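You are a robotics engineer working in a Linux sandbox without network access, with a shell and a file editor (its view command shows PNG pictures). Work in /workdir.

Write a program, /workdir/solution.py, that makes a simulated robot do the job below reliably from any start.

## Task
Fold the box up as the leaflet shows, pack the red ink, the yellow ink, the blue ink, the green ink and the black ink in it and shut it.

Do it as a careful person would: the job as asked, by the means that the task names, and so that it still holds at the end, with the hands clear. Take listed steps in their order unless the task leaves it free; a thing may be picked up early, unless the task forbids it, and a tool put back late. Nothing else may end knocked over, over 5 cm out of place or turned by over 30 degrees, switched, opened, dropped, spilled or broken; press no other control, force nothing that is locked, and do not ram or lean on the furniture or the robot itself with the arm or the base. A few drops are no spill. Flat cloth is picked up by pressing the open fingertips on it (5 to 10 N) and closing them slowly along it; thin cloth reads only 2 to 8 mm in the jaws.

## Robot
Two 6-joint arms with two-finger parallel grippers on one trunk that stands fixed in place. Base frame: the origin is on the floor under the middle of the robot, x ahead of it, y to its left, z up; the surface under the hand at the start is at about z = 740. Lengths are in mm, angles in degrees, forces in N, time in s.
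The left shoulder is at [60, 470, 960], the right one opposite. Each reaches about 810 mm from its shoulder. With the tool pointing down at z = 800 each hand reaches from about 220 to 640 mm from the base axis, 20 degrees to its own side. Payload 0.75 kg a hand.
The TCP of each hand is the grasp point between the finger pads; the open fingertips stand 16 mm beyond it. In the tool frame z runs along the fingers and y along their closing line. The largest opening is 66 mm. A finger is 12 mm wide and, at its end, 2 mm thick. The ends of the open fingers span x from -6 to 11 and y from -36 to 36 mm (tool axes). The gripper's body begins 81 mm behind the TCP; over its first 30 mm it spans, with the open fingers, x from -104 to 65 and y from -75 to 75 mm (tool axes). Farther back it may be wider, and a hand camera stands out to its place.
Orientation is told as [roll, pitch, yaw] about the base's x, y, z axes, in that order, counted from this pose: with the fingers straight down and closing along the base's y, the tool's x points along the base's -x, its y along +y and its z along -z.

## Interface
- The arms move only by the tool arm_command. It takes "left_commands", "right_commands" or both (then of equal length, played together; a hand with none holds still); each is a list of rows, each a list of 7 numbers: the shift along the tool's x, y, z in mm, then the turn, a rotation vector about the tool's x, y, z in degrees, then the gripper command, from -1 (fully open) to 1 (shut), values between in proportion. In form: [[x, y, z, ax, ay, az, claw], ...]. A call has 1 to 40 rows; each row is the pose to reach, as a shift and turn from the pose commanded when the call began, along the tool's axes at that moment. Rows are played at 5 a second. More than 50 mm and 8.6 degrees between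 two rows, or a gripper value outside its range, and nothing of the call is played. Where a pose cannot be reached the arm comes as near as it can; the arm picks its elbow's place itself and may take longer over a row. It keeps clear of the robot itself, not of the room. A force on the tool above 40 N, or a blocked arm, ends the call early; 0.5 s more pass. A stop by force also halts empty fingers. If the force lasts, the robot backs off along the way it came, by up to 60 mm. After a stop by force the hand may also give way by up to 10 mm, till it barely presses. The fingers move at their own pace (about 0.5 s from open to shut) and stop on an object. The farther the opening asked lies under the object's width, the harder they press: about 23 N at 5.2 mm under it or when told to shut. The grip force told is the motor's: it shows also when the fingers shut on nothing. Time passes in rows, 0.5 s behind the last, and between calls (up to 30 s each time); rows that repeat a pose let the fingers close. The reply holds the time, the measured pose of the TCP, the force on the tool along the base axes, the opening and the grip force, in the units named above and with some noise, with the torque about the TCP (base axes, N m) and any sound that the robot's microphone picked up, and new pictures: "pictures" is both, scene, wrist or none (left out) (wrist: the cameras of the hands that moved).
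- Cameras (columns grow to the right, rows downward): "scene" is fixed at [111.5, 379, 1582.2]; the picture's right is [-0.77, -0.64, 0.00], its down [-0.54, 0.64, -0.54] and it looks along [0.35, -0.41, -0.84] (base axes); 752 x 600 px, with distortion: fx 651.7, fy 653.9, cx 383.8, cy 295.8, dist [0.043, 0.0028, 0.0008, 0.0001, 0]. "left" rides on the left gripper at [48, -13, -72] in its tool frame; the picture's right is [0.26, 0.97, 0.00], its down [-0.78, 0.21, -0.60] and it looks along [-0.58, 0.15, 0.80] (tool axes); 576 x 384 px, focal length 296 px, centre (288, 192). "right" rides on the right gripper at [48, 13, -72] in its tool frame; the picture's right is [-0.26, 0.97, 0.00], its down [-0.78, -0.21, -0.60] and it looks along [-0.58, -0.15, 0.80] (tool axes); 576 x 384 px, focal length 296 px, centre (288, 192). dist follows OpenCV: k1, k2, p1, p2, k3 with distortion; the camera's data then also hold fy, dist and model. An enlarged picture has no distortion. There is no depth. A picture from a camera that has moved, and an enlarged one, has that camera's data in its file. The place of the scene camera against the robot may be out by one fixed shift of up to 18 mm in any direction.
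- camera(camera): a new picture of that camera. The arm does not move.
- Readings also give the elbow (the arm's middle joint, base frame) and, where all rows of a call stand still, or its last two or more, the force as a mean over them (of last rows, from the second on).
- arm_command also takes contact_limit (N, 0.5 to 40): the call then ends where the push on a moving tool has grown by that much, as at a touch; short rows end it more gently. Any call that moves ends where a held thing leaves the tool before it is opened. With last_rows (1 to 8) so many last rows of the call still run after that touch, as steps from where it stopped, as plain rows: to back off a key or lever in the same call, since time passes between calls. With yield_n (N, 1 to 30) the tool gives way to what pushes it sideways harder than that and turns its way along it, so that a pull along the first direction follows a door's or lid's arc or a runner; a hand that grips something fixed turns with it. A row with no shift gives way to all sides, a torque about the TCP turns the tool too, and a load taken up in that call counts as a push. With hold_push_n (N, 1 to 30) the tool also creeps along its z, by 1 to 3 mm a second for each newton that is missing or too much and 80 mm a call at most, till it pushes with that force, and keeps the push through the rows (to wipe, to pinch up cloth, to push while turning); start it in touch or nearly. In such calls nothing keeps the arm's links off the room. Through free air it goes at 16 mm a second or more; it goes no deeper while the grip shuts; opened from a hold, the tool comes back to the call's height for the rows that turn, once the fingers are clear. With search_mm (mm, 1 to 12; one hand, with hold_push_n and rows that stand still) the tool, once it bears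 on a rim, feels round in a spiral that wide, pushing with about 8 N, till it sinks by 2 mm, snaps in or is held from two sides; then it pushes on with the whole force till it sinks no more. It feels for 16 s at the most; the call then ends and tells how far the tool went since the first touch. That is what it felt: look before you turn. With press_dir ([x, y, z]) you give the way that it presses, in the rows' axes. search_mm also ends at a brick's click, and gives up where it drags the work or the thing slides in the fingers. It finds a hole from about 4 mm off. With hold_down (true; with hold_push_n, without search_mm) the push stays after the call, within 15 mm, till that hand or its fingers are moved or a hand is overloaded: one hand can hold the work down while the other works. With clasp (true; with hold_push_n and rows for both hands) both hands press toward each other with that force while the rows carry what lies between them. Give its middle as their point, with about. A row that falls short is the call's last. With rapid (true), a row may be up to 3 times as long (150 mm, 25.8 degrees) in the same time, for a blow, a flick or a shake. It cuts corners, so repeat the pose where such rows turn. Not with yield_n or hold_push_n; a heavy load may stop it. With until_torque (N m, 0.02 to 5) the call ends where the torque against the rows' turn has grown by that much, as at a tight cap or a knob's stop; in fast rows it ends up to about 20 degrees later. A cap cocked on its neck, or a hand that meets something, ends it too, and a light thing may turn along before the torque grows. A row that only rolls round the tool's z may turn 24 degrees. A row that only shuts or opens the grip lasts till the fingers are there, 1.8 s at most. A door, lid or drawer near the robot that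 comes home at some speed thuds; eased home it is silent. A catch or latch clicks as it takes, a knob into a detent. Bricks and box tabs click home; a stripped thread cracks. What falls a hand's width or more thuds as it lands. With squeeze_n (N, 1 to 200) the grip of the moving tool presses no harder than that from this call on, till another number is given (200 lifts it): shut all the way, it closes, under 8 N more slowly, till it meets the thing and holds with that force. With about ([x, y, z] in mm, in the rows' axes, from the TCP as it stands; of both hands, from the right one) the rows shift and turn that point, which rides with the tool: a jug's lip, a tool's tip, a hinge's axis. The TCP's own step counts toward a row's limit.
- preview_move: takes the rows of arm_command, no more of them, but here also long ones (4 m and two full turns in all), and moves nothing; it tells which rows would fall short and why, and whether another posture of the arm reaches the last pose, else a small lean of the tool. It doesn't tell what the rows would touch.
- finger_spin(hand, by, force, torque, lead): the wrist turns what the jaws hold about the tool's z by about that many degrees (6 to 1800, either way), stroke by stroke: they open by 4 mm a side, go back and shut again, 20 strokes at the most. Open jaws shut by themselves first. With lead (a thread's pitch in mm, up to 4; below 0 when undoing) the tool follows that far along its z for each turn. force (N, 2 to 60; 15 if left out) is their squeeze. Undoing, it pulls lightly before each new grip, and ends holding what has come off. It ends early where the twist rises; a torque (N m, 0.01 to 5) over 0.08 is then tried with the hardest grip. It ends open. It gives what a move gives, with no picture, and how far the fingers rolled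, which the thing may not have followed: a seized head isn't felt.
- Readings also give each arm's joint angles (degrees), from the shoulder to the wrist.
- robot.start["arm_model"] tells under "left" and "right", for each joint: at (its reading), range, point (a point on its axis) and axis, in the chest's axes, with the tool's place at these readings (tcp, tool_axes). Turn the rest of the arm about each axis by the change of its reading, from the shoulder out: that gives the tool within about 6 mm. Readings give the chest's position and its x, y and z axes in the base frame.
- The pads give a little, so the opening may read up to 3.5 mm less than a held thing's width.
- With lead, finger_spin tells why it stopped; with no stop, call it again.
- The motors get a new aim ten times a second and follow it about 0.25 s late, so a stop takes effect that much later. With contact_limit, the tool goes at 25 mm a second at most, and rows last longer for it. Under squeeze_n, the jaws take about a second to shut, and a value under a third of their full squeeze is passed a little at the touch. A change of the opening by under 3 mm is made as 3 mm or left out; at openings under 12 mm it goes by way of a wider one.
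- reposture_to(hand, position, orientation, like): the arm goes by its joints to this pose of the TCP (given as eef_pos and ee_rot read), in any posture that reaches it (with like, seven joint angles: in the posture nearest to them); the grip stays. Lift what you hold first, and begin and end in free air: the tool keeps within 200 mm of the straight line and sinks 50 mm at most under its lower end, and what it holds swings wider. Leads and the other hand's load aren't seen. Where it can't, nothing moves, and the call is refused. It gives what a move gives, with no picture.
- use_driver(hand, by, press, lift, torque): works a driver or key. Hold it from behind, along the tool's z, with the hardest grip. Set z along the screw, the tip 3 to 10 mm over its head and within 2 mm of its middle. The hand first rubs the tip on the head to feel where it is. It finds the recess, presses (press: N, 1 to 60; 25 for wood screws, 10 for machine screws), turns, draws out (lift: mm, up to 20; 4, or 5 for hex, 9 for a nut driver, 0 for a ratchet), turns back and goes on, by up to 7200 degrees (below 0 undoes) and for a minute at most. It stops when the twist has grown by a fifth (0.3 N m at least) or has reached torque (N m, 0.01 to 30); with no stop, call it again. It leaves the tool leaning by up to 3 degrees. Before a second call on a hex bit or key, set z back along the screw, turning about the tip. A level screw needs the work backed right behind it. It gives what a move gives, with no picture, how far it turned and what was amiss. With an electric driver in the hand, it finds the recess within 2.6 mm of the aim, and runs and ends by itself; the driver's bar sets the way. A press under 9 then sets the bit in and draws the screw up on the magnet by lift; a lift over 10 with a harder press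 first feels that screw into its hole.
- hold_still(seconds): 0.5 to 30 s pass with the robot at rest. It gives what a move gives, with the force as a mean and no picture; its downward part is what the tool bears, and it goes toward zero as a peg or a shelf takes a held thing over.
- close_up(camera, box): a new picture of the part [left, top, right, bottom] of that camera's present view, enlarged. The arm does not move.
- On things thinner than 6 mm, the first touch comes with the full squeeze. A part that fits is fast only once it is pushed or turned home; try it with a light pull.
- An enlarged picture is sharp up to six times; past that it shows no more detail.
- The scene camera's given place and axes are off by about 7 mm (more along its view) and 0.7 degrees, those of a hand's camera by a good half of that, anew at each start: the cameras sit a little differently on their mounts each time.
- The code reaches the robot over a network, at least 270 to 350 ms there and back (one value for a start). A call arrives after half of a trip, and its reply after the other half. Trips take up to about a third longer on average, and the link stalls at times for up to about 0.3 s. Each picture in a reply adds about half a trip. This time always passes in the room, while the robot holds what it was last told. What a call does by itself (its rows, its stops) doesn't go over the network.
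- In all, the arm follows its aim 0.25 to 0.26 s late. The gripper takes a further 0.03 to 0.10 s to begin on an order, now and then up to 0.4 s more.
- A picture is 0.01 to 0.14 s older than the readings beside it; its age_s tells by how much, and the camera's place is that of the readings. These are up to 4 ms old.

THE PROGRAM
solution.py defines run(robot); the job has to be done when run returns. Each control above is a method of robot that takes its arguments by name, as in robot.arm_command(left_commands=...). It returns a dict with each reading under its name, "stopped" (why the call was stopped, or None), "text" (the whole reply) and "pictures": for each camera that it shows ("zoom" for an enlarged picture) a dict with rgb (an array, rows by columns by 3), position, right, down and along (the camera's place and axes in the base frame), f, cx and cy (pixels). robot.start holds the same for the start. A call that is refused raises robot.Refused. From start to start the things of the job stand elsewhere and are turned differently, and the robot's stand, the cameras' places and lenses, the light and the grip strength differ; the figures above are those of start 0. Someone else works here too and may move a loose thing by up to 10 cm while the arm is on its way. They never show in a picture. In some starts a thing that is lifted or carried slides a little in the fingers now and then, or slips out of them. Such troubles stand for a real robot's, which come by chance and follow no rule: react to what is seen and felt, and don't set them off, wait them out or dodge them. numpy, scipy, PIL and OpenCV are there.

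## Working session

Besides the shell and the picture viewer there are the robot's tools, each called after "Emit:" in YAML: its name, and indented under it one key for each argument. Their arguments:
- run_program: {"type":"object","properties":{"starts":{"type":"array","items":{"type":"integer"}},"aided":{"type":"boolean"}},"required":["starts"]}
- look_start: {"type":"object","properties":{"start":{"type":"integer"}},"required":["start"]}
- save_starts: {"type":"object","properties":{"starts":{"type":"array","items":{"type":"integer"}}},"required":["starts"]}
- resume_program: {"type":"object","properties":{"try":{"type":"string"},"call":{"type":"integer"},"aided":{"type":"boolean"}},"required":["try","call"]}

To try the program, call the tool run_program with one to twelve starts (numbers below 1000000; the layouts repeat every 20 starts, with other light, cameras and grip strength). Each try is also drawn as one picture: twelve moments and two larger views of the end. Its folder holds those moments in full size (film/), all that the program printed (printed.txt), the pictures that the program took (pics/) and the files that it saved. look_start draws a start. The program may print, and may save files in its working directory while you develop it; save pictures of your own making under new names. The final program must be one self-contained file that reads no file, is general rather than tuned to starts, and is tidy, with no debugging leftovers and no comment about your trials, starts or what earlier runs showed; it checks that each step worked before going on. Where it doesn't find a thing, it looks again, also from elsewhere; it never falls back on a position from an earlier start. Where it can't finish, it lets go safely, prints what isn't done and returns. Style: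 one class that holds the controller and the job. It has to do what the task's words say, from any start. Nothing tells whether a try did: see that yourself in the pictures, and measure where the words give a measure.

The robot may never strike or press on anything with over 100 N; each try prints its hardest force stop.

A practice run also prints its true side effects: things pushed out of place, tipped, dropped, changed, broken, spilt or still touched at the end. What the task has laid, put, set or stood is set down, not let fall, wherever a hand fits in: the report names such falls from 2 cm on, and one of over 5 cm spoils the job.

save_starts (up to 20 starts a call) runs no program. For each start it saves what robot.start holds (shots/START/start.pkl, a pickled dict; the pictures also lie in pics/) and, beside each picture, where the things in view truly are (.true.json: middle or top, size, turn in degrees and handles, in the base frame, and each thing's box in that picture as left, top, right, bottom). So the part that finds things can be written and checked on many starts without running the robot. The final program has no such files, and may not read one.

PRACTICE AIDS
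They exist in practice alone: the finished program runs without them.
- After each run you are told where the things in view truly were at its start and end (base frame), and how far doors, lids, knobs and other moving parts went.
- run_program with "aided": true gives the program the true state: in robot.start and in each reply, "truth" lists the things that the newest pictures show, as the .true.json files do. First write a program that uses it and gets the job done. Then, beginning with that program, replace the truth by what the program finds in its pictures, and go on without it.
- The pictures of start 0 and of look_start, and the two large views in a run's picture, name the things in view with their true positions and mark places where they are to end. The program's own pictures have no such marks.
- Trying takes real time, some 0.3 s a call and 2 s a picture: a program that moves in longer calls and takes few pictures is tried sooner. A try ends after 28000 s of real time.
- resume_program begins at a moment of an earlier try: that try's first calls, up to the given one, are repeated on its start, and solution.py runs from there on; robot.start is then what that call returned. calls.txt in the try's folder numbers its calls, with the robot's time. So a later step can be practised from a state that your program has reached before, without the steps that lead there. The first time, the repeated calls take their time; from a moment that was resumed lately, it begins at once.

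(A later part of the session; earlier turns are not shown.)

```bash
cd /workdir && sed -n 470,900p solution.py
```

```text
    def glide(self, hand, places, target):
        """Takes the fingertips through places to a pose, with the wrist's joints turning evenly all the way."""
        start, end = self.goal[hand], self.posture(hand, target)
        path = np.array([self.target(hand)[:3, 3], *places, target[:3, 3]])
        lengths = np.r_[0.0, np.cumsum(np.linalg.norm(np.diff(path, axis=0), axis=1))]
        count, rows = 1 + int(max(lengths[-1] / 16.0, np.abs(end - start).max() / 4.5)), []
        for s in np.arange(1, count + 1) / count:
            q, place = start + s * (end - start), [np.interp(s * lengths[-1], lengths, column) for column in path.T]
            q[:3] = least_squares(lambda arm: self.hand_at(hand, np.r_[arm, q[3:]])[:3, 3] - place, q[:3], bounds=(JOINT_LOW[:3], JOINT_HIGH[:3])).x
            rows.append((q, self.opening[hand], np.zeros(3)))
        return self.play({hand: rows})

    def grip(self, hand, opening, rows=3, **options):
        return self.play({hand: [(self.goal[hand], opening, self.force[hand])] * rows}, **options)

    def wait(self, seconds):
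        self.note(self.robot.hold_still(seconds=seconds))

    def note(self, reply):
        """Keeps a reply's readings, and takes the tray as locked once its tabs are heard to click."""
        self.reading = reply
        clicks = sum(line.count("click") for line in reply["text"].splitlines() if line.startswith("heard"))
        if clicks and self.holding["left"] == "wall":
            self.clicks, self.set_creases = self.clicks + clicks, set(LOCKED)
            self.angles.update(LOCKED)

    def anchor(self, hand):
        """Sends the arm to its goal as an absolute pose, so that the pose which rows count from is known."""
        q = self.goal[hand] - self.give(hand, self.goal[hand])[0]
        self.command[hand], self.lead[hand] = self.links(hand, q)[2], np.zeros(6)
        angles = Rotation.from_matrix(self.command[hand][:3, :3] @ np.diag([-1.0, 1.0, -1.0])).as_euler("xyz", degrees=True)
        self.note(self.robot.reposture_to(hand=hand, position=self.command[hand][:3, 3].tolist(), orientation=angles.tolist(),
                                          like=np.insert(q * JOINT_SIGN[hand], 2, 0.0).tolist()))
        self.adrift.discard(hand)

    def within_reach(self, hand, target):
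        """The pose, drawn toward the shoulder as far as the arm needs it to be."""
        wrist = apply(target @ inverse(self.tool[hand]), [0, 0, -WRIST_TO_TCP]) - self.shoulder[hand]
        excess = np.hypot(*wrist[:2]) - np.sqrt(max(592.0**2 - wrist[2] ** 2, 1.0))
        return shift(*(-max(excess, 0.0) * unit(wrist[:2]))) @ target

    def at_ease(self, hand, target):
        """Whether the arm reaches a pose with room to spare and with its wrist well bent."""
        try:
            q = self.posture(hand, target)
        except OutOfReach:
            return False
        return np.all(q > EASY_LOW) and np.all(q < EASY_HIGH)

    def raised(self, hand, target, height):
        """The pose lifted to a height over the table."""
        lift = self.table + height - target[2, 3]
        return self.within_reach(hand, shift(z=lift) @ target) if lift > 0 else target

    def rise(self, hand, height):
        return Waypoint(self.raised(hand, self.target(hand), height))

    def travel(self, hand, target, opening=None, height=120.0):
        """Takes a hand up, over and down to a pose."""
        self.let_go(hand)
        if self.target(hand)[2, 3] < self.table + height - 10:
            self.move(hand, self.rise(hand, height))
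        if hand in self.adrift:
            self.anchor(hand)
        self.swing(hand, self.raised(hand, target, height), opening)
        if self.table + height > target[2, 3] + 1:
            self.move(hand, target)
        self.check_arrival(hand)

    def check_arrival(self, hand):
        """Makes sure that a hand in free air is where it was sent."""
        for _ in range(2):
            if np.linalg.norm((self.where(hand) - self.target(hand))[:3, 3]) < 12.0:
                return
            self.wait(1)
        raise GiveUp(f"the {hand} hand has not arrived")

    def park(self, hand):
        """Takes a hand out to its own side, clear of the work."""
        target = shift(330, np.sign(self.shoulder[hand][1]) * 430, self.table + 260) @ facing(0, 90)
        if np.linalg.norm(self.target(hand)[:3, 3] - target[:3, 3]) > 30:
            self.travel(hand, target, FULL_OPEN, 190)

    # ---------------------------------------------------------------- cameras

    @staticmethod
    def camera_pose(picture):
        u, _, v = np.linalg.svd(np.column_stack([picture["right"], picture["down"], picture["along"]]))
        return pose(u @ v, picture["position"])

    @staticmethod
    def project(view, points, camera=None):
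        """Pixels and depths of points in a view."""
        p = apply(inverse(view["pose"] if camera is None else camera), points)
        depth = np.maximum(p[..., 2], 1.0)
        x, y = p[..., 0] / depth, p[..., 1] / depth
        if "dist" in view:
            k1, k2, p1, p2, k3 = view["dist"]
            r = np.minimum(x * x + y * y, 1.0)
            scale = 1 + r * (k1 + r * (k2 + r * k3))
            x, y = x * scale + 2 * p1 * x * y + p2 * (r + 2 * x * x), y * scale + p1 * (r + 2 * y * y) + 2 * p2 * x * y
        return np.stack([view["cx"] + view["f"] * x, view["cy"] + view.get("fy", view["f"]) * y], -1), p[..., 2]

    @staticmethod
    def sample(image, pixels, order=1):
        return map_coordinates(image, [pixels[..., 1] - 0.5, pixels[..., 0] - 0.5], order=order, mode="nearest")

    @staticmethod
    def lookup(image, pixels):
        """All channels of an image at pixels, given as an array of rows of points."""
        if not pixels.size:
            return np.zeros(pixels.shape[:-1] + image.shape[2:], np.float32)
        return cv2.remap(image, np.clip(pixels - 0.5, -9, 9000).astype(np.float32), None, cv2.INTER_LINEAR, borderValue=(0, 0, 1, 0))

    def develop(self, camera, view):
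        """Balances a picture's colours on the green table and marks card, table and robot in it."""
        level = np.log(gaussian_filter(view["rgb"].astype(np.float32), (0.8, 0.8, 0)) + 6.0)
        tint = level - level[..., 1:2]
        green = (tint[..., 0] < -0.06) & (tint[..., 0] > -0.35) & (np.abs(tint[..., 2] + 0.12) < 0.2) & (level[..., 1] > 4.5)
        if green.mean() > self.balance[camera][0]:
            self.balance[camera] = green.mean(), (np.median(tint[green], 0) - TABLE_TINT).astype(np.float32)
        view["level"] = level = level - self.balance[camera][1]
        red, blue, light = level[..., 0] - level[..., 1], level[..., 2] - level[..., 1], level.mean(2)
        robot = (light < 4.45) & (blue > -0.22) & (red > -0.08) | (light < 3.55)
        robot = cv2.morphologyEx(robot.astype(np.uint8), cv2.MORPH_OPEN, np.ones((7, 7)))
        if camera in HANDS:
            for side in (-1, 1):
                corners = [(x, side * (view["opening"] / 2 + y), -back) for back in (0, 72)
                           for x in (-4.8 - 0.35 * back, 4.8 + 0.3 * back) for y in (0.09 * back, 2.7 + 0.31 * back)]
                pixels = self.project(view, corners, inverse(self.tool[camera]) @ self.mount[camera])[0]
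                cv2.fillConvexPoly(robot, cv2.convexHull(pixels.astype(np.int32)), 1)
        robot = cv2.dilate(robot, np.ones((5, 5)))
        card = ramp(red, -0.08, 0.1) * ramp(blue, -0.05, -0.11) * (1 - robot)
        table = ramp(red, -0.06, -0.1) * (light > 3.9) * (1 - robot)
        view["clues"] = np.dstack([card, light, robot, table]).astype(np.float32)
        return view

    def hand_view(self, hand):
        """A picture from a hand at rest, with the camera's calibrated pose."""
        reply = self.robot.camera(camera=hand)
        if hand + "_eef_pos" in reply:
            self.note(reply)
        q = self.read_joints(hand)
        return self.develop(hand, dict(reply["pictures"][hand], hand=hand, joints=q, opening=self.reading[hand + "_opening"],
                                       pose=self.links(hand, q + self.offset[hand])[2] @ self.mount[hand]))

    def scene_view(self, points=None):
        """The scene camera's picture, enlarged to the given points if there are any."""
        if points is None:
            return self.develop("scene", dict(self.robot.camera(camera="scene")["pictures"]["scene"], pose=self.scene_pose))
        pixels, _ = self.project(self.scene, points, self.scene_pose)
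        low = np.clip(pixels.min(0), 0, [700, 550]).astype(int)
        high = np.clip(pixels.max(0), low + 50, [752, 600]).astype(int)
        reply = self.robot.close_up(camera="scene", box=[*map(int, low), *map(int, high)])
        return self.develop("scene", dict(reply["pictures"]["zoom"], pose=self.scene_pose))

    def in_picture(self, view, pixels, depth):
        rows, columns = view["rgb"].shape[:2]
        return (depth > 20) & np.all((pixels > 3) & (pixels < [columns - 3, rows - 3]), -1)

    # ---------------------------------------------------------------- calibration on the flat blank

    def match_outline(self, view, camera, box, reach):
        """Finds the blank's edges within `reach` pixels of where they are expected."""
        points, normals = edge_points([OUTLINE] + SLOTS, 5.0)
        pixels, depth = self.project(view, apply(box, points), camera)
        along = self.project(view, apply(box, points + np.cross(UP, normals)), camera)[0] - pixels
        out = along[:, ::-1] * [-1, 1] / np.maximum(np.linalg.norm(along, axis=1, keepdims=True), 1e-6)
        steps = np.arange(-reach, reach + 0.1, 0.25)
        probes = pixels[:, None] + out[:, None] * steps[:, None]
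        image = np.exp(view["level"][..., 0]) if reach < 6 else 300.0 * (view["level"][..., 0] - view["level"][..., 1])
        drop = self.sample(image, probes - 0.7 * out[:, None]) - self.sample(image, probes + 0.7 * out[:, None])
        drop[self.lookup(view["clues"], probes)[..., 2] > 0] = 0
        best = drop.argmax(1)
        seen = self.in_picture(view, pixels, depth) & (self.lookup(view["clues"], pixels[None])[0, :, 2] == 0)
        found = seen & (drop.max(1) > 8) & (best > 0) & (best < len(steps) - 1)
        return points[found], (pixels + out * steps[best][:, None])[found], out[found], seen.sum()

    def edge_errors(self, view, camera, box, match):
        points, pixels, out, _ = match
        return ((self.project(view, apply(box, points), camera)[0] - pixels) * out).sum(1)

    def fit_camera(self, view, box, search):
        """The camera pose at which the flat blank looks as in the view, and the share of its edges that agree."""
        points, normals = edge_points([OUTLINE], 8.0, 20.0)
        probes = apply(box, [points - 7 * normals, points + 7 * normals])
        cardness = gaussian_filter(view["clues"][..., 0] - view["clues"][..., 3], 3.0)

        def contrast(trial):
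            pixels, depth = self.project(view, probes, trial)
            inner, outer = self.lookup(cardness, pixels)
            return (inner - outer)[self.in_picture(view, pixels, depth).all(0)].sum()

        grid = np.linspace(-search, search, 15)
        camera = max((view["pose"] @ small_pose([0, 0, 0, a, b, c]) for a in grid for b in grid for c in grid[1::3]), key=contrast)
        for reach in (16, 12, 8, 8, 5, 3, 2):
            match = self.match_outline(view, camera, box, reach)
            fit = least_squares(lambda x: np.r_[self.edge_errors(view, camera @ small_pose(x), box, match), x / [10, 10, 10, 3, 3, 3]],
                                np.zeros(6), loss="cauchy", f_scale=max(0.5, reach / 5))
            camera = camera @ small_pose(fit.x)
        good = np.abs(fit.fun[:-6]) < 1.0
        return camera, tuple(part[good] for part in match[:3]) + (match[3],), good.sum() / max(match[3], 60)

    def fit_fingers(self, views, camera):
        """The camera's pose in the fingertips' frame, from the open fingers' silhouette."""
        image = np.max([v["rgb"] for v in views], axis=(0, 3)).astype(np.float32)
        image = cv2.resize(image, None, fx=4, fy=4, interpolation=cv2.INTER_CUBIC)
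        finger = (image < 0.6 * np.median(image)).astype(np.uint8)
        distance = (cv2.distanceTransform(1 - finger, cv2.DIST_L2, 0) - cv2.distanceTransform(finger, cv2.DIST_L2, 0)) / 4
        points = []
        for side in (-1, 1):
            for back in np.linspace(1, 20, 10):
                points += [(4.78 + 0.246 * back, side * (35.68 + 0.296 * back), -back),
                           (-4.78 - 0.353 * back, side * (33 + 0.095 * back), -back)]
            points += [(x, side * 33, 0) for x in np.linspace(-3.8, 3.8, 10)]
        x = np.zeros(3)
        for scale in (10, 3, 0.5):
            x = least_squares(lambda v: self.sample(distance, 4 * self.project(views[0], points, shift(*v) @ camera)[0]),
                              x, loss="soft_l1", f_scale=scale).x
        return shift(*x) @ camera

    def solve_calibration(self, views, blank, mounts, on_tips):
        """Sets the joint offsets, the camera mounts and the blank's pose that explain all views; gives the error in pixels."""
        def unpack(x):
            arms = {h: (x[12 * i:12 * i + 6], mounts[h] @ small_pose(x[12 * i + 6:12 * i + 12])) for i, h in enumerate(HANDS)}
            return arms, blank @ small_pose([*x[24:27], 0, 0, x[27]])

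        def errors(x):
            arms, box = unpack(x)
            parts = [x / spread]
            for view in views:
                offset, mount = arms[view["hand"]]
                parts.append(0.15 * self.edge_errors(view, self.links(view["hand"], view["joints"] + offset)[2] @ mount, box, view["match"]))
            return np.concatenate(parts)

        spread = np.r_[np.tile([1, 1.5, 1.5, 3, 3, 4, 1, 1, 1, 0.5, 0.5, 0.5], 2), 25, 25, 1, 4]
        fit = least_squares(errors, np.zeros(len(spread)), method="lm")
        arms, self.box = unpack(fit.x)
        for hand, (offset, mount) in arms.items():
            self.offset[hand], self.mount[hand], self.tool[hand] = offset, mount, mount @ inverse(on_tips[hand])
        return np.sqrt(np.mean(fit.fun[len(spread):] ** 2)) / 0.15

    def find_blank(self):
        """Searches the table for the flat blank with the scene camera, and failing that with each hand's camera."""
        middle = pose(turn(2, 180), [400, -160, self.table])
        for hand in (None, "right", "left"):
            if hand:
                azimuth = -np.sign(self.shoulder[hand][1]) * 65.0
                self.travel(hand, shift(*middle[:3, 3] - 300 * heading(azimuth, 70)) @ facing(azimuth, 50), FULL_OPEN)
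                self.wait(0.5)
            view = self.hand_view(hand) if hand else self.scene_view()
            self.box = self.fit_box([view], self.search_pose([view], middle, {}, 198, 57, 9), {}, {})[0]
            if hand:
                self.park(hand)
            if self.fit_camera(view, self.box, 3)[2] > 0.6:
                return
        raise GiveUp("the flat box cannot be found")

    def view_blank(self, hand, swivel, dip, roll, distance):
        """A picture of the blank from one side, with its edges matched if they can be."""
        side = -np.sign(self.shoulder[hand][1])
        centre = apply(self.box, [0, 30 * side - 10, 0])
        outward, tree, shape = self.outward(hand, centre), self.obstacles(), hand_shape(FULL_OPEN)
        for back, ease in sorted(product(range(0, 160, 15), (1.0, 0.75, 0.5, 0.25)), key=lambda option: option[0] - 150 * option[1]):
            target = facing(outward + side * swivel * ease, dip + 15 * (1 - ease), side * roll * ease)
            target[:3, 3] = centre - distance * unit(target[:3, :3] @ [-0.35, 0, 1]) - back * heading(outward, 0)
            target = self.raised(hand, target, 85)
            if self.at_ease(hand, target) and clearance(tree, target, shape, 40) > 35:
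                self.swing(hand, target)
                break
        self.wait(0.5)
        view = self.hand_view(hand)
        _, view["match"], view["share"] = self.fit_camera(view, self.box, 6 if self.offset[hand].any() else 12)
        return view

    def calibrate(self):
        """Learns where the fingertips and all three cameras truly are, from pictures of the flat blank."""
        mounts = dict(self.mount)
        on_tips = {h: inverse(self.tool[h]) @ mounts[h] for h in HANDS}
        for _ in range(3):
            self.find_blank()
            blank, views = self.box, []
            before = inverse(self.fit_camera(self.scene_view(), blank, 3)[0]) @ blank
            for hand in HANDS:
                self.offset[hand], pictures = np.zeros(6), []
                for lookout in BLANK_LOOKOUTS:
                    pictures.append(self.view_blank(hand, *lookout))
                    if pictures[-1]["share"] > 0.5:
                        views.append(pictures[-1])
                        self.solve_calibration(views, blank, mounts, on_tips)
                self.park(hand)
                on_tips[hand] = self.fit_fingers(pictures, on_tips[hand])
                mounts[hand] = NOMINAL_TOOL @ on_tips[hand]
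            if min(sum(view["hand"] == h for view in views) for h in HANDS) < 4:
                continue
            error = self.solve_calibration(views, blank, mounts, on_tips)
            camera, _, share = self.fit_camera(self.scene_view(apply(self.box, np.c_[1.3 * OUTLINE, 0 * OUTLINE[:, 0]])), self.box, 3)
            moved = inverse(before) @ inverse(camera) @ self.box
            if error < 3.0 and share > 0.6 and np.linalg.norm(moved[:2, 3]) < 4.0 and abs(yaw_of(moved)) < 1.5:
                self.scene_pose, self.table = camera, self.box[2, 3]
                return
        raise GiveUp("the cameras do not agree on where the box lies")

    # ---------------------------------------------------------------- finding the box in any state of folding

    def visible_edges(self, view, box, angles):
        """The box's edge points that a camera sees: place, way out across the edge, panel, and whether card lies behind."""
        poses = box @ np.array(list(panel_poses(angles).values()))
        use = np.array([True] + [abs(angles.get(name, 0.0)) > 30 for name in CREASES])[EDGE_CREASES]
        panel, eye = EDGE_PANELS[use], view["pose"][:3, 3]
        points = np.einsum("nij,nj->ni", poses[panel, :3, :3], EDGE_POINTS[use]) + poses[panel, :3, 3]
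        normals, faces = np.einsum("nij,nj->ni", poses[panel, :3, :3], EDGE_NORMALS[use]), poses[panel, :3, 2]
        distance = np.linalg.norm(points - eye, axis=1, keepdims=True)
        out = np.cross(np.cross(faces, normals), (points - eye) / distance)
        slant = np.linalg.norm(out, axis=1, keepdims=True)
        out *= np.where((out * normals).sum(1, keepdims=True) < 0, -1, 1) / np.maximum(slant, 1e-6)
        points += faces * np.sign((out * faces).sum(1, keepdims=True)) * CARD / 2
        origins = np.einsum("pji,pj->pi", poses[:, :3, :3], eye - poses[:, :3, 3])[:, None]
        rays = ((points + out - eye) / distance) @ poses[:, :3, :3]
        lengths = (CARD / 2 - origins[..., 2]) / np.where(np.abs(rays[..., 2]) < 1e-6, 1e-6, rays[..., 2])
        cells = np.clip(origins[..., :2] + lengths[..., None] * rays[..., :2] + MAP_CENTRE + 0.5, 0, 2 * MAP_CENTRE - 1).astype(int)
        hit = (PANEL_MAP[cells[..., 1], cells[..., 0]] == np.arange(len(poses))[:, None]) & (lengths > 0)
        nearest = np.where(hit, lengths, np.inf).min(0)
        keep = (nearest > distance[:, 0] - 4.0) & (slant[:, 0] > 0.3) & self.in_picture(view, *self.project(view, points))
        return points[keep], out[keep], panel[keep], np.isfinite(nearest[keep])

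    def edge_profiles(self, view, edges, reach):
        """How much the picture looks like each edge at offsets of up to `reach` mm across it; NaN where the robot hides it."""
        points, out, _, inner = edges
        pixels = self.project(view, points)[0]
        steps = np.arange(-reach - 2.0, reach + 2.1, 0.5)
        probes = pixels[:, None] + (self.project(view, points + out)[0] - pixels)[:, None] * steps[:, None]
        card, light, hidden, table = np.moveaxis(self.lookup(view["clues"], probes), -1, 0)
        rim = (card[:, :-8] + card[:, 2:-6] - card[:, 6:-2] - card[:, 8:]) / 2
        fold = np.abs(light[:, 2:-6] - light[:, 6:-2]) / 0.3
        likeness = np.where(inner[:, None], np.maximum(rim, 0.8 * np.tanh(fold)), rim) - 0.5 * table[:, :-8]
        return steps[4:-4], np.where((hidden[:, :-8] + hidden[:, 8:] > 0.5) & (table[:, :-8] < 0.5), np.nan, likeness)

    def support(self, views, box, angles, slack=2.0):
        """For each edge point in sight, its panel and how well the pictures show it (-0.5 to 1)."""
        panels, values = [], []
        for view in views:
            edges = self.visible_edges(view, box, angles)
            likeness = self.edge_profiles(view, edges, slack)[1].max(1)
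            panels.append(edges[2][~np.isnan(likeness)])
            values.append(likeness[~np.isnan(likeness)])
        return np.concatenate(panels), np.concatenate(values)

    def search_pose(self, views, box, angles, span, swivel, step):
        """The place within `span` mm and `swivel` degrees at which the box's silhouette fits best."""
        shifts, turns = np.arange(-span, span + 0.1, step), np.arange(-swivel, swivel + 0.1, step / 3.0)
        grid = np.stack(np.meshgrid(shifts, shifts, 0.0), -1).reshape(-1, 3)
        scores = -0.01 * np.linalg.norm(grid, axis=1) - 0.03 * np.abs(turns)[:, None]
        for view in views:
            points, out, _, inner = self.visible_edges(view, box, angles)
            for way, sign in ((-0.8 * step, 1), (0.8 * step, -1)):
                probes = (points + way * out)[~inner][::max(2, int(step / 2))]
                for row, angle in enumerate(turns if len(probes) else ()):
                    clues = self.lookup(view["clues"], self.project(view, apply(hinge(box[:3, 3], 2, angle), probes) + grid[:, None])[0])
                    scores[row] += sign * (clues[..., 0] - clues[..., 3]).sum(1)
        row, column = np.unravel_index(scores.argmax(), scores.shape)
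        return shift(*grid[column]) @ hinge(box[:3, 3], 2, turns[row]) @ box

    def search_angle(self, views, box, angles, name, low, high):
        """The angle of one crease at which the pictures show the box best."""
        options = np.arange(low, high, 2.0 if name in ("back wall", "lid", "front wall") else 4.0)
        scores = [(self.support(views, box, {**angles, name: a}, 2.5)[1] - 0.3).sum() - 0.03 * abs(a - angles.get(name, 0.0)) for a in options]
        return options[np.argmax(scores)]

    def refine(self, views, box, angles, reaches):
        """Fits the box's place and its creases to the edges nearby; each camera may be a little off."""
        start, first = box, np.array([angles.get(name, 0.0) for name in CREASES])
        spread = np.r_[8.0, 8.0, 3.0, np.where((first == 0) | [name in self.set_creases for name in CREASES], 0.05, 6.0), np.repeat([view.get("doubt", 1.5) for view in views], 3)]
        x = np.zeros(len(spread))
        for reach in reaches:
            poses = panel_poses(angles)
            axes = np.array([(box @ poses[name])[:3, :3] @ np.cross([*PANELS[name][2], 0], UP) for name in CREASES])
            pivots = np.array([apply(box @ poses[name], [*PANELS[name][1], CARD / 2]) for name in CREASES])
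            rows, errors, weights = [], [], []
            for number, view in enumerate(views):
                columns = slice(3 + len(CREASES) + 3 * number, 6 + len(CREASES) + 3 * number)
                view = dict(view, pose=shift(*x[columns]) @ view["pose"])
                points, out, panel, inner = edges = self.visible_edges(view, box, angles)
                steps, likeness = self.edge_profiles(view, edges, reach)
                likeness = np.nan_to_num(likeness) * np.exp(-0.5 * (steps / reach) ** 2)
                peak = np.maximum(likeness - 0.8 * likeness.max(1, keepdims=True), 0) * (np.abs(steps - steps[likeness.argmax(1)][:, None]) < 2)
                row = np.zeros((len(points), len(x)))
                row[:, :2], row[:, columns] = out[:, :2], -out
                row[:, 2] = np.radians(np.cross(points - box[:3, 3], out)[:, 2])
                row[:, 3:3 + len(CREASES)] = np.radians((np.cross(points[:, None] - pivots, out[:, None]) * axes).sum(2)) * HANGS_ON[panel]
                rows.append(row)
                errors.append(peak @ steps / np.maximum(peak.sum(1), 1e-6))
                weights.append(np.clip(likeness.max(1) - 0.25, 0, 1) * np.where(inner, 0.15, 0.4))
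            rows, errors, weights, change = np.vstack(rows), np.concatenate(errors), np.concatenate(weights), np.zeros(len(x))
            for _ in range(4):
                weighted = rows.T * (weights / (1 + ((errors - rows @ change) / (0.3 * reach + 0.3)) ** 2))
                change = np.linalg.solve(weighted @ rows + np.diag(spread**-2.0), weighted @ errors - x / spread**2)
            x += change
            box = shift(x[0], x[1]) @ hinge(start[:3, 3], 2, x[2]) @ start
            angles = {name: a + d for name, a, d in zip(CREASES, first, x[3:]) if a != 0}
        return box, angles

    def fit_box(self, views, box, angles, creases):
        """The box's place and angles, searching the given creases over their ranges; and the share of edges that agree."""
        box = self.search_pose(views, box, angles, 12.0, 5.0, 3.0)
        for name, (low, high) in creases.items():
            angles = {**angles, name: self.search_angle(views, box, angles, name, low, high)}
        box, angles = self.refine(views, box, angles, (6, 5, 4, 3, 3, 2, 2))
        values = self.support(views, box, angles)[1]
        return box, angles, (values > 0.35).sum() / max(len(values), 100)

    def find_box(self, *names):
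        """Looks at the box with all free cameras, and searches the angles of the named creases anew. Tells how far it had moved."""
        self.wait(0.5)
        corners = np.vstack([apply(panel, np.c_[PANELS[name][3], 0 * PANELS[name][3][:, 0]]) for name, panel in panel_poses(self.angles).items()])
        views = [self.hand_view(h) for h in HANDS if self.holding[h] is None and np.linalg.norm(self.target(h)[:3, 3] - self.box[:3, 3]) < 400]
        views.append(self.scene_view(apply(self.box, block(corners.min(0) - 20, corners.max(0) + 30, 500))))
        creases = {name: RANGES.get(name, (0, 120)) for name in names}
        box, angles, share = self.fit_box(views, self.box, self.angles, creases)
        if share < 0.75:
            loose = {name: RANGES.get(name, (0, 120)) for name in CREASES if name in angles and name not in self.set_creases}
            options = [(box, angles, share), self.fit_box(views, box, angles, {**loose, **creases})]
            if options[1][2] < 0.75:
                start = self.search_pose(views + [self.scene_view()], self.box, self.angles, 126, 45, 9)
                options.append(self.fit_box(views, start, self.angles, creases))
            box, angles, share = max(options, key=lambda option: (self.support(views, *option[:2])[1] - 0.3).sum())
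        if share < 0.55:
            raise GiveUp("the box is not seen well enough")
        way, self.angles = inverse(self.box) @ box, angles
        self.place_box(box)
        return np.linalg.norm(way[:2, 3]) + 2.5 * abs(yaw_of(way))
```

```bash
cd /workdir && sed -n 900,1330p solution.py
```

```text
        return np.linalg.norm(way[:2, 3]) + 2.5 * abs(yaw_of(way))

    def place_box(self, box):
        """Notes a new pose of the box, and of the pots in it."""
        self.inks.update({colour: apply(box @ inverse(self.box), self.inks[colour]) for colour in self.packed})
        self.box = box

    def check_box(self):
        """Looks at the box just before a hand goes to it."""
        if self.find_box() > 25.0:
            raise GiveUp("the box has moved")

    # ---------------------------------------------------------------- finding the inks

    def from_above(self, view, image, height):
        """An image of a view laid out on the table map, for things at this height over the table."""
        pixels, depth = self.project(view, TABLE_MAP + (self.table + height) * UP)
        return self.lookup(image, np.where(self.in_picture(view, pixels, depth)[..., None], pixels, -9.0))

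    @staticmethod
    def ink_colours(view):
        """For each ink, how much each pixel has its colour."""
        red, green, blue = np.moveaxis(view["level"], -1, 0)
        return {"red": ramp(red - green, 0.3, 0.55),
                "yellow": ramp(np.minimum(red, green) - blue, 0.33, 0.65) * ramp(green - red, -0.3, -0.22) * ramp(green, 4.5, 4.8),
                "blue": ramp(blue - np.maximum(red, green), 0.15, 0.3),
                "green": ramp(np.minimum(green - red - 0.15, green - blue), 0.12, 0.25),
                "black": ramp(green, 4.75, 4.25) * ramp(red - green, -0.1, -0.04) * ramp(np.ptp(view["level"], axis=2), 0.5, 0.38)}

    def spot_inks(self, view):
        """The pots that a view shows, as a pale label on a coloured disc: how far each is from the camera, and its place."""
        pale = view["level"].min(2)
        above, found = self.from_above(view, pale, POT_HEIGHT), {}
        x, y = MAP_STEP * np.mgrid[-14:15, -14:15]
        radius, angles, contrasts = np.hypot(x, y), np.radians(np.arange(0, 180, 15)), []
        mean = lambda image, kernel: cv2.filter2D(image, -1, kernel / kernel.sum())
        for angle in angles:
            across = x * np.cos(angle) + y * np.sin(angle)
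            flanks = [mean(above, (side * across > 7) & (radius < 17)) for side in (-1, 1)]
            contrasts.append(mean(above, (np.abs(across) < 4) & (radius < 15)) - np.maximum(*flanks))
        around = mean(self.from_above(view, view["clues"][..., 0] + view["clues"][..., 3], POT_HEIGHT), (radius > 22) & (radius < 28))
        for colour, mask in self.ink_colours(view).items():
            disc = self.from_above(view, mask, POT_HEIGHT)
            score = mean(disc, radius < 18) - 0.5 * mean(disc, (radius > 22) & (radius < 28))
            score *= np.sqrt(np.clip(np.max(contrasts, 0), 0, 1)) * (0.2 + around)
            for _ in range(4):
                row, column = np.unravel_index(score.argmax(), score.shape)
                if score[row, column] < 0.06:
                    break
                spot = self.fit_pot(view, pale, mask, TABLE_MAP[row, column], angles[np.argmax([c[row, column] for c in contrasts])])
                if spot is not None:
                    found[colour] = np.linalg.norm(spot - view["pose"][:3, 3]), spot
                    break
                score[max(row - 8, 0):row + 9, max(column - 8, 0):column + 9] = 0
        return found

    def fit_pot(self, view, pale, mask, spot, angle):
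        """The middle of a pot's foot from the label and the disc on its top, or None if no pot is there."""
        spot = np.r_[spot[:2], self.table + CARD * self.in_box(spot)]
        top = np.stack([*np.mgrid[-25:26, -25:26], np.full((51, 51), POT_HEIGHT)], -1)
        radius, blur = np.hypot(top[..., 0], top[..., 1]), 0.4 + np.linalg.norm(spot - view["pose"][:3, 3]) / view["f"]
        label = ramp(np.abs(top[..., 0]) - 5.0, blur, -blur) * ramp(np.abs(top[..., 1]) - 15.2, blur, -blur)
        disc, image = ramp(radius - 19.5, blur, -blur) * (1 - label), np.dstack([np.exp(pale), mask])

        def likeness(x):
            seen = self.lookup(image, self.project(view, spot + [x[0], x[1], 0] + top @ turn(2, x[2]).T)[0])
            return correlation(seen[radius < 18, 0], label[radius < 18]), correlation(seen[radius < 25, 1], disc[radius < 25])

        start = np.array([0.0, 0.0, np.degrees(angle)])
        fit = minimize(lambda x: -sum(likeness(x)), start, method="Nelder-Mead",
                       options=dict(initial_simplex=np.vstack([start, start + np.diag([2, 2, 6])]), xatol=0.2, fatol=0.003))
        return spot + [*fit.x[:2], 0] if likeness(fit.x)[0] > 0.8 and -fit.fun > 1.56 else None

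    def look_from(self, hand, x, y, azimuth):
        """A picture of the table from a hand high above it."""
        self.park(OTHER[hand])
        self.travel(hand, pose(None, [x, y, self.table + 230.0]) @ facing(azimuth, 70), FULL_OPEN)
        self.wait(0.5)
        return self.hand_view(hand)

    def find_leaflet(self):
        """Notes how far away the foot of the leaflet stands, and how far it reaches to the left."""
        for lookout in TABLE_LOOKOUTS:
            view = self.look_from(*lookout)
            red, green, blue = np.moveaxis(self.from_above(view, view["level"], 0.0), -1, 0)
            _, _, hidden, table = np.moveaxis(self.from_above(view, view["clues"], 0.0) > 0.5, -1, 0)
            paper = (green > np.median(green[table]) + 0.2) & (red - green > -0.06) & (blue - green > -0.16)
            foot = cv2.morphologyEx((table[:-8] & paper[6:-2] & paper[8:]).astype(np.uint8), cv2.MORPH_OPEN, np.ones((1, 9)))
            row = np.argmax(foot.sum(1) * (TABLE_MAP[:-8, 0, 0] > 480))
            if foot[row].sum() * MAP_STEP > 80:
                middle = int(np.median(np.nonzero(foot[row])[0]))
                beside = np.convolve((paper | hidden)[row + 5:row + 15, middle:].any(0), np.ones(7), "same") == 0
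                self.leaflet = TABLE_MAP[row + 3, middle + np.r_[beside[:-1], True].argmax(), :2]
                return

    def in_box(self, spot):
        x, y, _ = apply(inverse(self.box), spot)
        return abs(x) < 80 and abs(y) < 58

    def note_inks(self, views):
        """Takes each pot's place from the nearest view that shows it, notes where the table is bare, and tells which pots were seen."""
        sightings = {}
        for view in views:
            self.bare |= cv2.morphologyEx((self.from_above(view, view["clues"], 0.0)[..., 3] > 0.5).astype(np.uint8), cv2.MORPH_CLOSE, np.ones((9, 9)))
            for colour, sighting in self.spot_inks(view).items():
                sightings.setdefault(colour, []).append(sighting)
        self.inks.update({colour: min(seen, key=lambda sighting: sighting[0])[1] for colour, seen in sightings.items()})
        return set(sightings)

    def survey_inks(self, wanted=INKS):
        """Looks for the pots with the scene camera and from above, from one place after another till all are seen."""
        seen = self.note_inks([self.scene_view()])
        for lookout in TABLE_LOOKOUTS:
            seen |= self.note_inks([self.look_from(*lookout), self.scene_view()])
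            if seen >= set(wanted):
                return
        raise GiveUp(f"the {' and the '.join(sorted(set(wanted) - seen))} ink cannot be found")

    # ---------------------------------------------------------------- holding and sliding the box

    def at(self, local, opening=None, force=(0.0, 0.0, 0.0)):
        """A waypoint from a pose and a force in the box's frame."""
        return Waypoint(self.box @ local, opening, self.box[:3, :3] @ force)

    def station(self, name):
        return pose(turn(2, 180), [*STATIONS[name], self.table])

    def obstacles(self, skip=None, panels=True):
        """A search tree over the robot's stand, the leaflet, the pots and the box's standing panels."""
        leaning = shift(*self.leaflet, self.table) @ pose(turn(1, LEAFLET_LEAN))
        parts = [block((100, -500, 800), (182, 400, 835), 14), apply(leaning, block((-4, -520, 0), (-4, 8, 330), 10))]
        for name, panel in panel_poses(self.angles).items() if panels else ():
            cells = np.argwhere(PANEL_MAP[::3, ::3] == list(PANELS).index(name))[:, ::-1] * 3 - MAP_CENTRE
            points = apply(panel, np.c_[cells, np.full(len(cells), CARD / 2)])
            parts.append(apply(self.box, points[points[:, 2] > 6]))
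        ring = np.array([heading(a, 0) * r + z * UP for a in range(0, 360, 12) for r, z in ((POT_RADIUS, 10), (POT_RADIUS, POT_HEIGHT), (12, POT_HEIGHT))])
        parts += [spot + ring for colour, spot in self.inks.items() if colour != skip]
        return cKDTree(np.vstack(parts))

    def meets_leaflet(self, hand_pose, shape):
        x, y, z = (apply(hand_pose, shape) - [*self.leaflet, self.table]).T
        return np.any((y < 2.0) & (x > z * np.tan(np.radians(LEAFLET_LEAN)) - 2.0))

    def hold(self, hand, spot, attitude, force, opening=0.0):
        """Presses the fingertips on a flat part of the box. Set apart, they also keep it from turning."""
        touch = shift(*spot, CARD + 2) @ attitude
        if self.holding[hand] != spot:
            self.travel(hand, self.box @ shift(z=70) @ touch, opening)
            self.check_box()
            self.holding[hand] = spot
            self.move(hand, self.at(shift(z=20) @ touch), step=16)
            self.move(hand, self.at(touch), self.at(touch, force=(0, 0, force[2])), step=8)
        self.lean_on(hand, force)

    def lean_on(self, hand, force):
        self.move(hand, Waypoint(self.target(hand), None, self.box[:3, :3] @ force))

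    def let_go(self, hand):
        """Lifts a hand straight up off the box, if it holds it."""
        if self.holding[hand] == "wall":
            self.move(hand, self.target(hand))
            self.grip(hand, max(26.0, self.reading[hand + "_opening"] + 14), 4)
        if self.holding[hand]:
            self.move(hand, self.target(hand), self.rise(hand, 20), step=10)
            self.move(hand, self.rise(hand, 60), self.rise(hand, 120))
        self.holding[hand] = None

    def stand_by(self):
        self.travel("right", self.within_reach("right", self.box @ shift(40, 140, 150) @ facing(270, 65, 0)), FULL_OPEN, 130)

    def slide(self, hands, goal, force=12.0):
        """Drags the box to a pose with the hands that hold it down."""
        spots = {h: apply(inverse(self.box), self.where(h)[:3, 3]) for h in hands}
        turned = {h: (goal @ inverse(self.box) if self.opening[h] else np.eye(4)) @ self.target(h) for h in hands}
        lag = {h: np.zeros(3) for h in hands}
        for _ in range(3):
            plans = {}
            for hand in hands:
                here = self.target(hand)
                end = np.r_[(apply(goal, spots[hand]) + lag[hand])[:2], here[2, 3]]
                pull = 5.0 * unit(end - here[:3, 3] + 1e-6)
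                plans[hand] = [Waypoint(here, None, -force * UP)]
                plans[hand] += [Waypoint(blend(here, pose(turned[hand][:3, :3], end), s), None, pull - force * UP) for s in np.linspace(0.1, 1, 10)]
                plans[hand].append(Waypoint(plans[hand][-1].pose, None, -force * UP))
            self.play({h: self.plan(h, plans[h], 40.0) for h in hands})
            short = {h: (apply(goal, spots[h]) - self.where(h)[:3, 3]) * [1, 1, 0] for h in hands}
            if max(np.linalg.norm(v) for v in short.values()) < 4.0:
                break
            lag = {h: np.clip(lag[h] + short[h], -12, 12) for h in hands}
        self.place_box(shift(*-np.mean(list(short.values()), 0)) @ goal)

    def dragging_attitude(self, hand, spot, goal):
        """The steepest roomy attitude, in the box's frame, at which a hand can hold a spot all the way to a goal; or None."""
        tree, shape, options = self.obstacles(panels=False), hand_shape(0.0), []
        inward = -np.sign(self.shoulder[hand][1])
        for azimuth, dip in product(range(100, 20, -15), (60, 54, 48, 42, 36)):
            attitude = facing(inward * azimuth, dip)
            poses = [shift(*apply(blend(self.box, goal, s), [*spot, CARD])) @ attitude for s in (0.0, 0.5, 1.0)]
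            if all(self.at_ease(hand, p) and self.at_ease(hand, shift(z=70) @ p) for p in poses):
                room = min(clearance(tree, p, shape, 20.0) for p in poses)
                options.append((room + 0.2 * dip + 0.03 * azimuth, pose(self.box[:3, :3].T) @ attitude))
        return max(options, key=lambda option: option[0])[1] if options else None

    def drag(self, station, choices):
        """Drags the box toward a station as far as it goes at once, by the first choice of spots that the hands reach."""
        for spots, share in product(choices, (1.0, 0.5)):
            goal = blend(self.box, station, share)
            if len(spots) == 1:
                goal[:3, :3] = self.box[:3, :3]
            attitudes = {hand: self.dragging_attitude(hand, spot, goal) for hand, spot in spots.items()}
            if all(attitude is not None for attitude in attitudes.values()):
                break
        else:
            raise OutOfReach("no hand reaches the box")
        for hand, spot in spots.items():
            self.hold(hand, spot, attitudes[hand], (0, 0, -11))
            too_deep = np.clip((self.where(hand) - self.target(hand))[2, 3] - 1.0, 0.0, 4.0)
            self.move(hand, Waypoint(shift(z=too_deep) @ self.target(hand), None, self.force[hand]))
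        self.slide(list(spots), goal, 14.0)
        self.let_go("right")
        self.let_go("left")
        self.find_box()

    def lies_at(self, name, slack=14.0):
        way = inverse(self.box) @ self.station(name)
        return np.linalg.norm(way[:2, 3]) < slack and abs(yaw_of(way)) < slack / 3.0

    def bring(self, name):
        """Drags the box with both hands to a station, with its front to the left."""
        for _ in range(4):
            if self.lies_at(name):
                return
            self.stand_by()
            self.let_go("left")
            self.drag(self.station(name), ({"left": (0, -140), "right": (0, 130)}, {"right": (0, 20)}, {"left": (0, -50)}))
        if not self.lies_at(name, 25.0):
            raise GiveUp("the box does not slide to its place")

    # ---------------------------------------------------------------- folding the tray

    def scoop(self, hand, name, station, width, attitude, top, prying, setting, sway=0.0):
        """Pries a flat panel off the table with one finger, bends it past its place and lets the crease set.

        `prying` tells how far the panel is lifted by its edge before the finger goes under it, and the push on that edge."""
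        _, origin, way, _ = PANELS[name]
        frame = pose(np.column_stack([[*way, 0], np.cross(UP, [*way, 0]), UP]), [*np.where(np.abs(way) > 0, origin, station), 0])
        lever, radius, (pry, push) = 2.0 + 150.0 / width, width - 15, prying

        def point(x, z, push=0.0, lift=0.0):
            leaning = turn(frame[:3, 1], sway * ramp(z, 60.0, 85.0))
            return self.at(pose(leaning, apply(frame, [x, 0, z])) @ attitude, FULL_OPEN, frame[:3, :3] @ [-push, 0, lift])

        def arc(distance, angle, inward=0.0, onward=0.0):
            c, s = np.cos(np.radians(angle)), np.sin(np.radians(angle))
            return point(distance * c, low + distance * s, inward * c + onward * s, onward * c - inward * s)

        self.travel(hand, point(width + 14, 50).pose, FULL_OPEN)
        self.check_box()
        self.move(hand, point(width + 9, 8), point(width + 9, 0, lift=-2), step=9)
        low = (inverse(self.box) @ self.where(hand) @ inverse(attitude))[2, 3]
        if self.angles.get(name, 0.0) < 12:
            self.move(hand, point(width + 9, low, 2, -3), point(width - 1, low, 4, -3), point(width - 1, low, push, -3), step=3)
            self.move(hand, *[arc(width - 1, a, push, min(lever, 0.5 * a)) for a in np.linspace(0, pry, int(pry / 2.2))], step=6)
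            self.wait(1.5)
            self.move(hand, arc(width, pry - 2), arc(width + 10, pry - 6), point(width + 8, 8), point(width + 8, low + 1), step=9)
        self.move(hand, point(width - 4, low + 1, 1), point(width - 5, low + 1, 4), step=5)
        self.move(hand, *[arc(np.interp(a, [0, 50], [width - 6, radius]), a, np.interp(a, [30, 70, 105, 130], [5, 0, 0, 4]),
                              lever * np.interp(a, [70, 130], [1, 1.6])) for a in np.linspace(7, top, int(top / 7))], step=12)
        self.wait(setting)
        self.move(hand, *[arc(radius, a) for a in np.linspace(top, 90, 5)], point(0.8 * radius, radius + 4), point(0.9 * radius, radius + 37), step=14)
        self.move(hand, self.rise(hand, 130))

    def fold_side(self, side):
        """Stands a side up with the right hand while the left holds the floor down."""
        name, spot = SIDES[side] + " side", (-4, -52)
        self.stand_by()
        if self.holding["left"] == spot and not self.lies_at(name, 8.0):
            self.slide(["left"], self.station(name), 13.0)
            self.let_go("left")
            self.find_box()
        self.bring(name)
        if not self.holding["left"]:
            self.stand_by()
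        self.hold("left", spot, facing(108, 50), (7 * side, 0, -22), 48.0)
        if side < 0:
            self.scoop("right", name, 30, 48.3, scooping((-1, 0), 15), 148, (26, 13), 15)
        else:
            self.scoop("right", name, 42, 48.3, scooping((1, 0), 14, 3, 15), 142, (26, 13), 15)
        self.find_box(name)

    def hold_for_ears(self, side):
        spot = (-30, -160) if side > 0 else (45, -160)
        self.bring("near side" if side > 0 else "far ears")
        if self.holding["left"] != spot:
            self.stand_by()
        self.hold("left", spot, facing(80, 50, -90), (0, 0, -16))

    def fold_ear(self, side, end):
        """Sweeps an ear round into the box with a fingertip of the right hand, low down, and lets the crease set.

        A back ear is bent further than a front one: if it sprang back over the crease, it would jam the back wall."""
        wall, ear = SIDES[side] + " side", f"{SIDES[side]} {ENDS[end]} ear"
        finger, start, top = 1 if side < 0 < end else -1, self.angles.get(ear, 0.0), 149.0 if end > 0 else 140.0

        def point(angle, push=0.0, gap=0.0, lift=0.0):
            panel = panel_poses({wall: np.interp(angle, [0, 70], [min(self.angles[wall], 82), 76]), ear: angle})[ear]
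            facing_panel, opening = panel_poses({wall: 80.0, ear: np.clip(angle, 15, 125)})[ear], np.interp(angle, [120, 149], [34, 20])
            attitude = pose(facing_panel[:3, :3]) @ aim([0, 0, 0], [-side, 0, 0.1], [0, 0, finger]) @ shift(y=finger * opening / 2)
            touch = self.at(shift(*apply(panel, [side * (104.0 + lift), end * 112.0, -gap - 1.0])) @ attitude, opening, push * panel[:3, 2])
            return touch._replace(pose=self.within_reach("right", touch.pose)) if lift else touch

        self.hold_for_ears(side)
        self.travel("right", point(start, gap=20, lift=60).pose, 34.0, 110)
        self.check_box()
        self.move("right", point(start, gap=20, lift=50), point(start, gap=18, lift=5), point(start, gap=2),
                  *[point(a, 3) for a in np.linspace(10, 40, 4) if a > start], step=10)
        self.move("right", *[point(a, 3) for a in np.linspace(50, top, 10) if a > start], step=12)
        self.wait(SETTING_TIME)
        self.move("right", *[point(a) for a in np.linspace(top - 15, 85, 4)], point(85, gap=14), point(85, gap=14, lift=60), step=16)
        self.move("right", self.rise("right", 130))
        self.find_box(ear, wall)

    def nudge_side(self, side):
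        """Pushes a side upright, so that it comes to rest as high as its crease lets it."""
        attitude = scooping((side, 0), 12)
        self.hold_for_ears(side)
        self.travel("right", self.box @ shift(side * 128, 0, 36) @ attitude, FULL_OPEN)
        self.move("right", self.at(shift(side * 91, 0, 36) @ attitude, None, (-3 * side, 0, 0)), step=8)
        self.wait(2)
        self.move("right", self.at(shift(side * 115, 0, 36) @ attitude), self.rise("right", 120), step=12)
        self.find_box(SIDES[side] + " side")

    def wait_in_front(self):
        self.travel("left", self.box @ shift(0, -200, 150) @ facing(90, 60), FULL_OPEN)

    def hold_for_front(self, station):
        """Holds the floor down with the right hand, at a station."""
        if self.holding["right"] != (0, 20):
            self.wait_in_front()
        self.hold("right", (0, 20), facing(270, 48, 90), (0, 0, -12))
        if not self.lies_at(station, 20.0):
            self.slide(["right"], self.station(station))

    def raise_front(self):
        """Scoops the front wall up with the left hand."""
        if self.angles.get("front wall", 0.0) < 5:
            self.bring("front wall")
        self.hold_for_front("front wall")
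        self.lean_on("right", (0, -4, -18))
        self.scoop("left", "front wall", 0, 101.7, scooping((0, -1), 17), 88, (34, 8), SETTING_TIME, 18)
        self.angles.update({name: max(self.angles.get(name, 0.0), bend) for name, bend in (("wall top", 9.0), ("inner wall", 5.0))})
        self.find_box("front wall")

    def straddle(self, y, z, opening, lean=0.0, force=(0.0, 0.0, 0.0)):
        """A waypoint for the left hand astride the front wall, from the place of its inner fingertip."""
        return self.at(shift(48, y, z) @ scooping((0, -1), lean, opening=opening) @ shift(y=opening), opening, force)

    def jaws(self, wall, top, inner, lean, opening, push=0.0, gap=0.0, along=30.0):
        """A waypoint with the left hand's inner fingertip on the inner wall, for the three creases' angles."""
        panel = panel_poses(dict(zip(ROLL, (wall, top, inner))))["inner wall"]
        return self.straddle(*apply(panel, [0, -127.0 - along, -gap])[1:], opening, lean, push * panel[:3, 2])

    def meet_inner_wall(self, lean, opening):
        """Brings the left hand's inner fingertip up to the inner wall, as that stands now."""
        near = lambda: self.jaws(*[self.angles.get(name, 0.0) for name in ROLL], lean, opening, 0, 8, 28)
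        self.travel("left", shift(y=30) @ near().pose, opening, 140)
        self.check_box()
        self.move("left", near(), step=8)

    def crease_wall_top(self):
        """Bends the front wall at its top. One finger of the right hand holds the floor down, and the other backs the wall."""
        if not self.lies_at("roll", 20.0):
            self.hold_for_front("roll")
        self.wait_in_front()
        self.hold("right", (0, -65), facing(270, 38, 90) @ shift(y=18), (0, -3, -6), 36.0)
        self.meet_inner_wall(42, 16)
        self.move("left", *[self.jaws(*w) for w in BENDING if w[1] > self.angles.get("wall top", 0.0)], step=6)
        self.wait(SETTING_TIME)
        self.move("left", self.jaws(55, 30, 5, 34, 16, 0, 4, 22), self.jaws(44, 25, 5, 34, 16, 0, 20), self.rise("left", 130), step=10)
        self.angles.update({"wall top": 32.0, "inner wall": 4.0})
        self.find_box("wall top")
        # A flat fingertip digs into the card and would lift the box; shut and steep, it comes free.
        self.move("right", self.target("right"), self.at(shift(0, -65, 5) @ facing(270, 72, 90), 0.0), step=8)
        self.wait(1)

    def roll_front(self):
        """Rolls the front wall over the ears between the left hand's fingers and wipes it down till its tabs click."""
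        self.hold_for_front("roll")
        self.lean_on("right", (0, -4, -18))
        way = [w for w in ROLLING if sum(w[:3]) > sum(self.angles.get(name, 0.0) for name in ROLL) + 8 or w[0] > 82]
        self.meet_inner_wall(*way[0][3:5])
        self.move("left", *[self.jaws(*w) for w in way], step=6)
        attitude, self.holding["right"] = facing(275, 48, 90), (0, 62)
        self.move("right", self.target("right"), *[self.at(shift(0, y, z) @ attitude) for y, z in ((40, 15), (62, 12), (62, 5))],
                  self.at(shift(0, 62, 5) @ attitude, None, (0, 0, -9)), step=10)
        self.wipe_tabs_home()
        self.let_go("left")
        self.let_go("right")
        self.find_box(*ROLL[:1 if self.clicks else 3])
        if self.angles["front wall"] < 80:
            self.clicks, self.set_creases = 0, set()

    def wipe_tabs_home(self):
        """Pinches the rolled wall and wipes its inner side down, harder each time, till both tabs have clicked."""
        self.holding["left"], grasp = "wall", [self.straddle(*w) for w in PINCHING]
        for _ in range(4):
            with suppress(Stopped):
                self.move("left", *grasp, step=5)
                self.lean_on("right", (0, 0, -3))
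                self.wait(1)
                if self.reading["left_opening"] > 18:
                    return
                for force in (10, 16, 22):
                    if self.clicks < 2:
                        self.move("left", self.straddle(-67, 5, 2, 0, (0, -5, -force)))
                        self.wait(1)
            if self.clicks < 2:
                self.move("left", self.straddle(-67, 5, 2), self.straddle(-58, 7, 20), self.straddle(-58, 14, 20), step=5)
            if self.clicks >= 2:
                return
            if "left" in self.adrift:
                self.anchor("left")
            grasp = [self.straddle(-66, 14, 2)]

    # ---------------------------------------------------------------- folding the lid

    def carry_box(self, goal, tilt=0.0):
        """The waypoint at which the left hand, pinching the front wall, has the box at this pose, tipped forward by `tilt`."""
        return Waypoint(goal @ hinge([0, -73, 0], 0, tilt) @ self.wall_grip, None, (0.0, 0.0, -5.0))

    def hold_tray(self):
```

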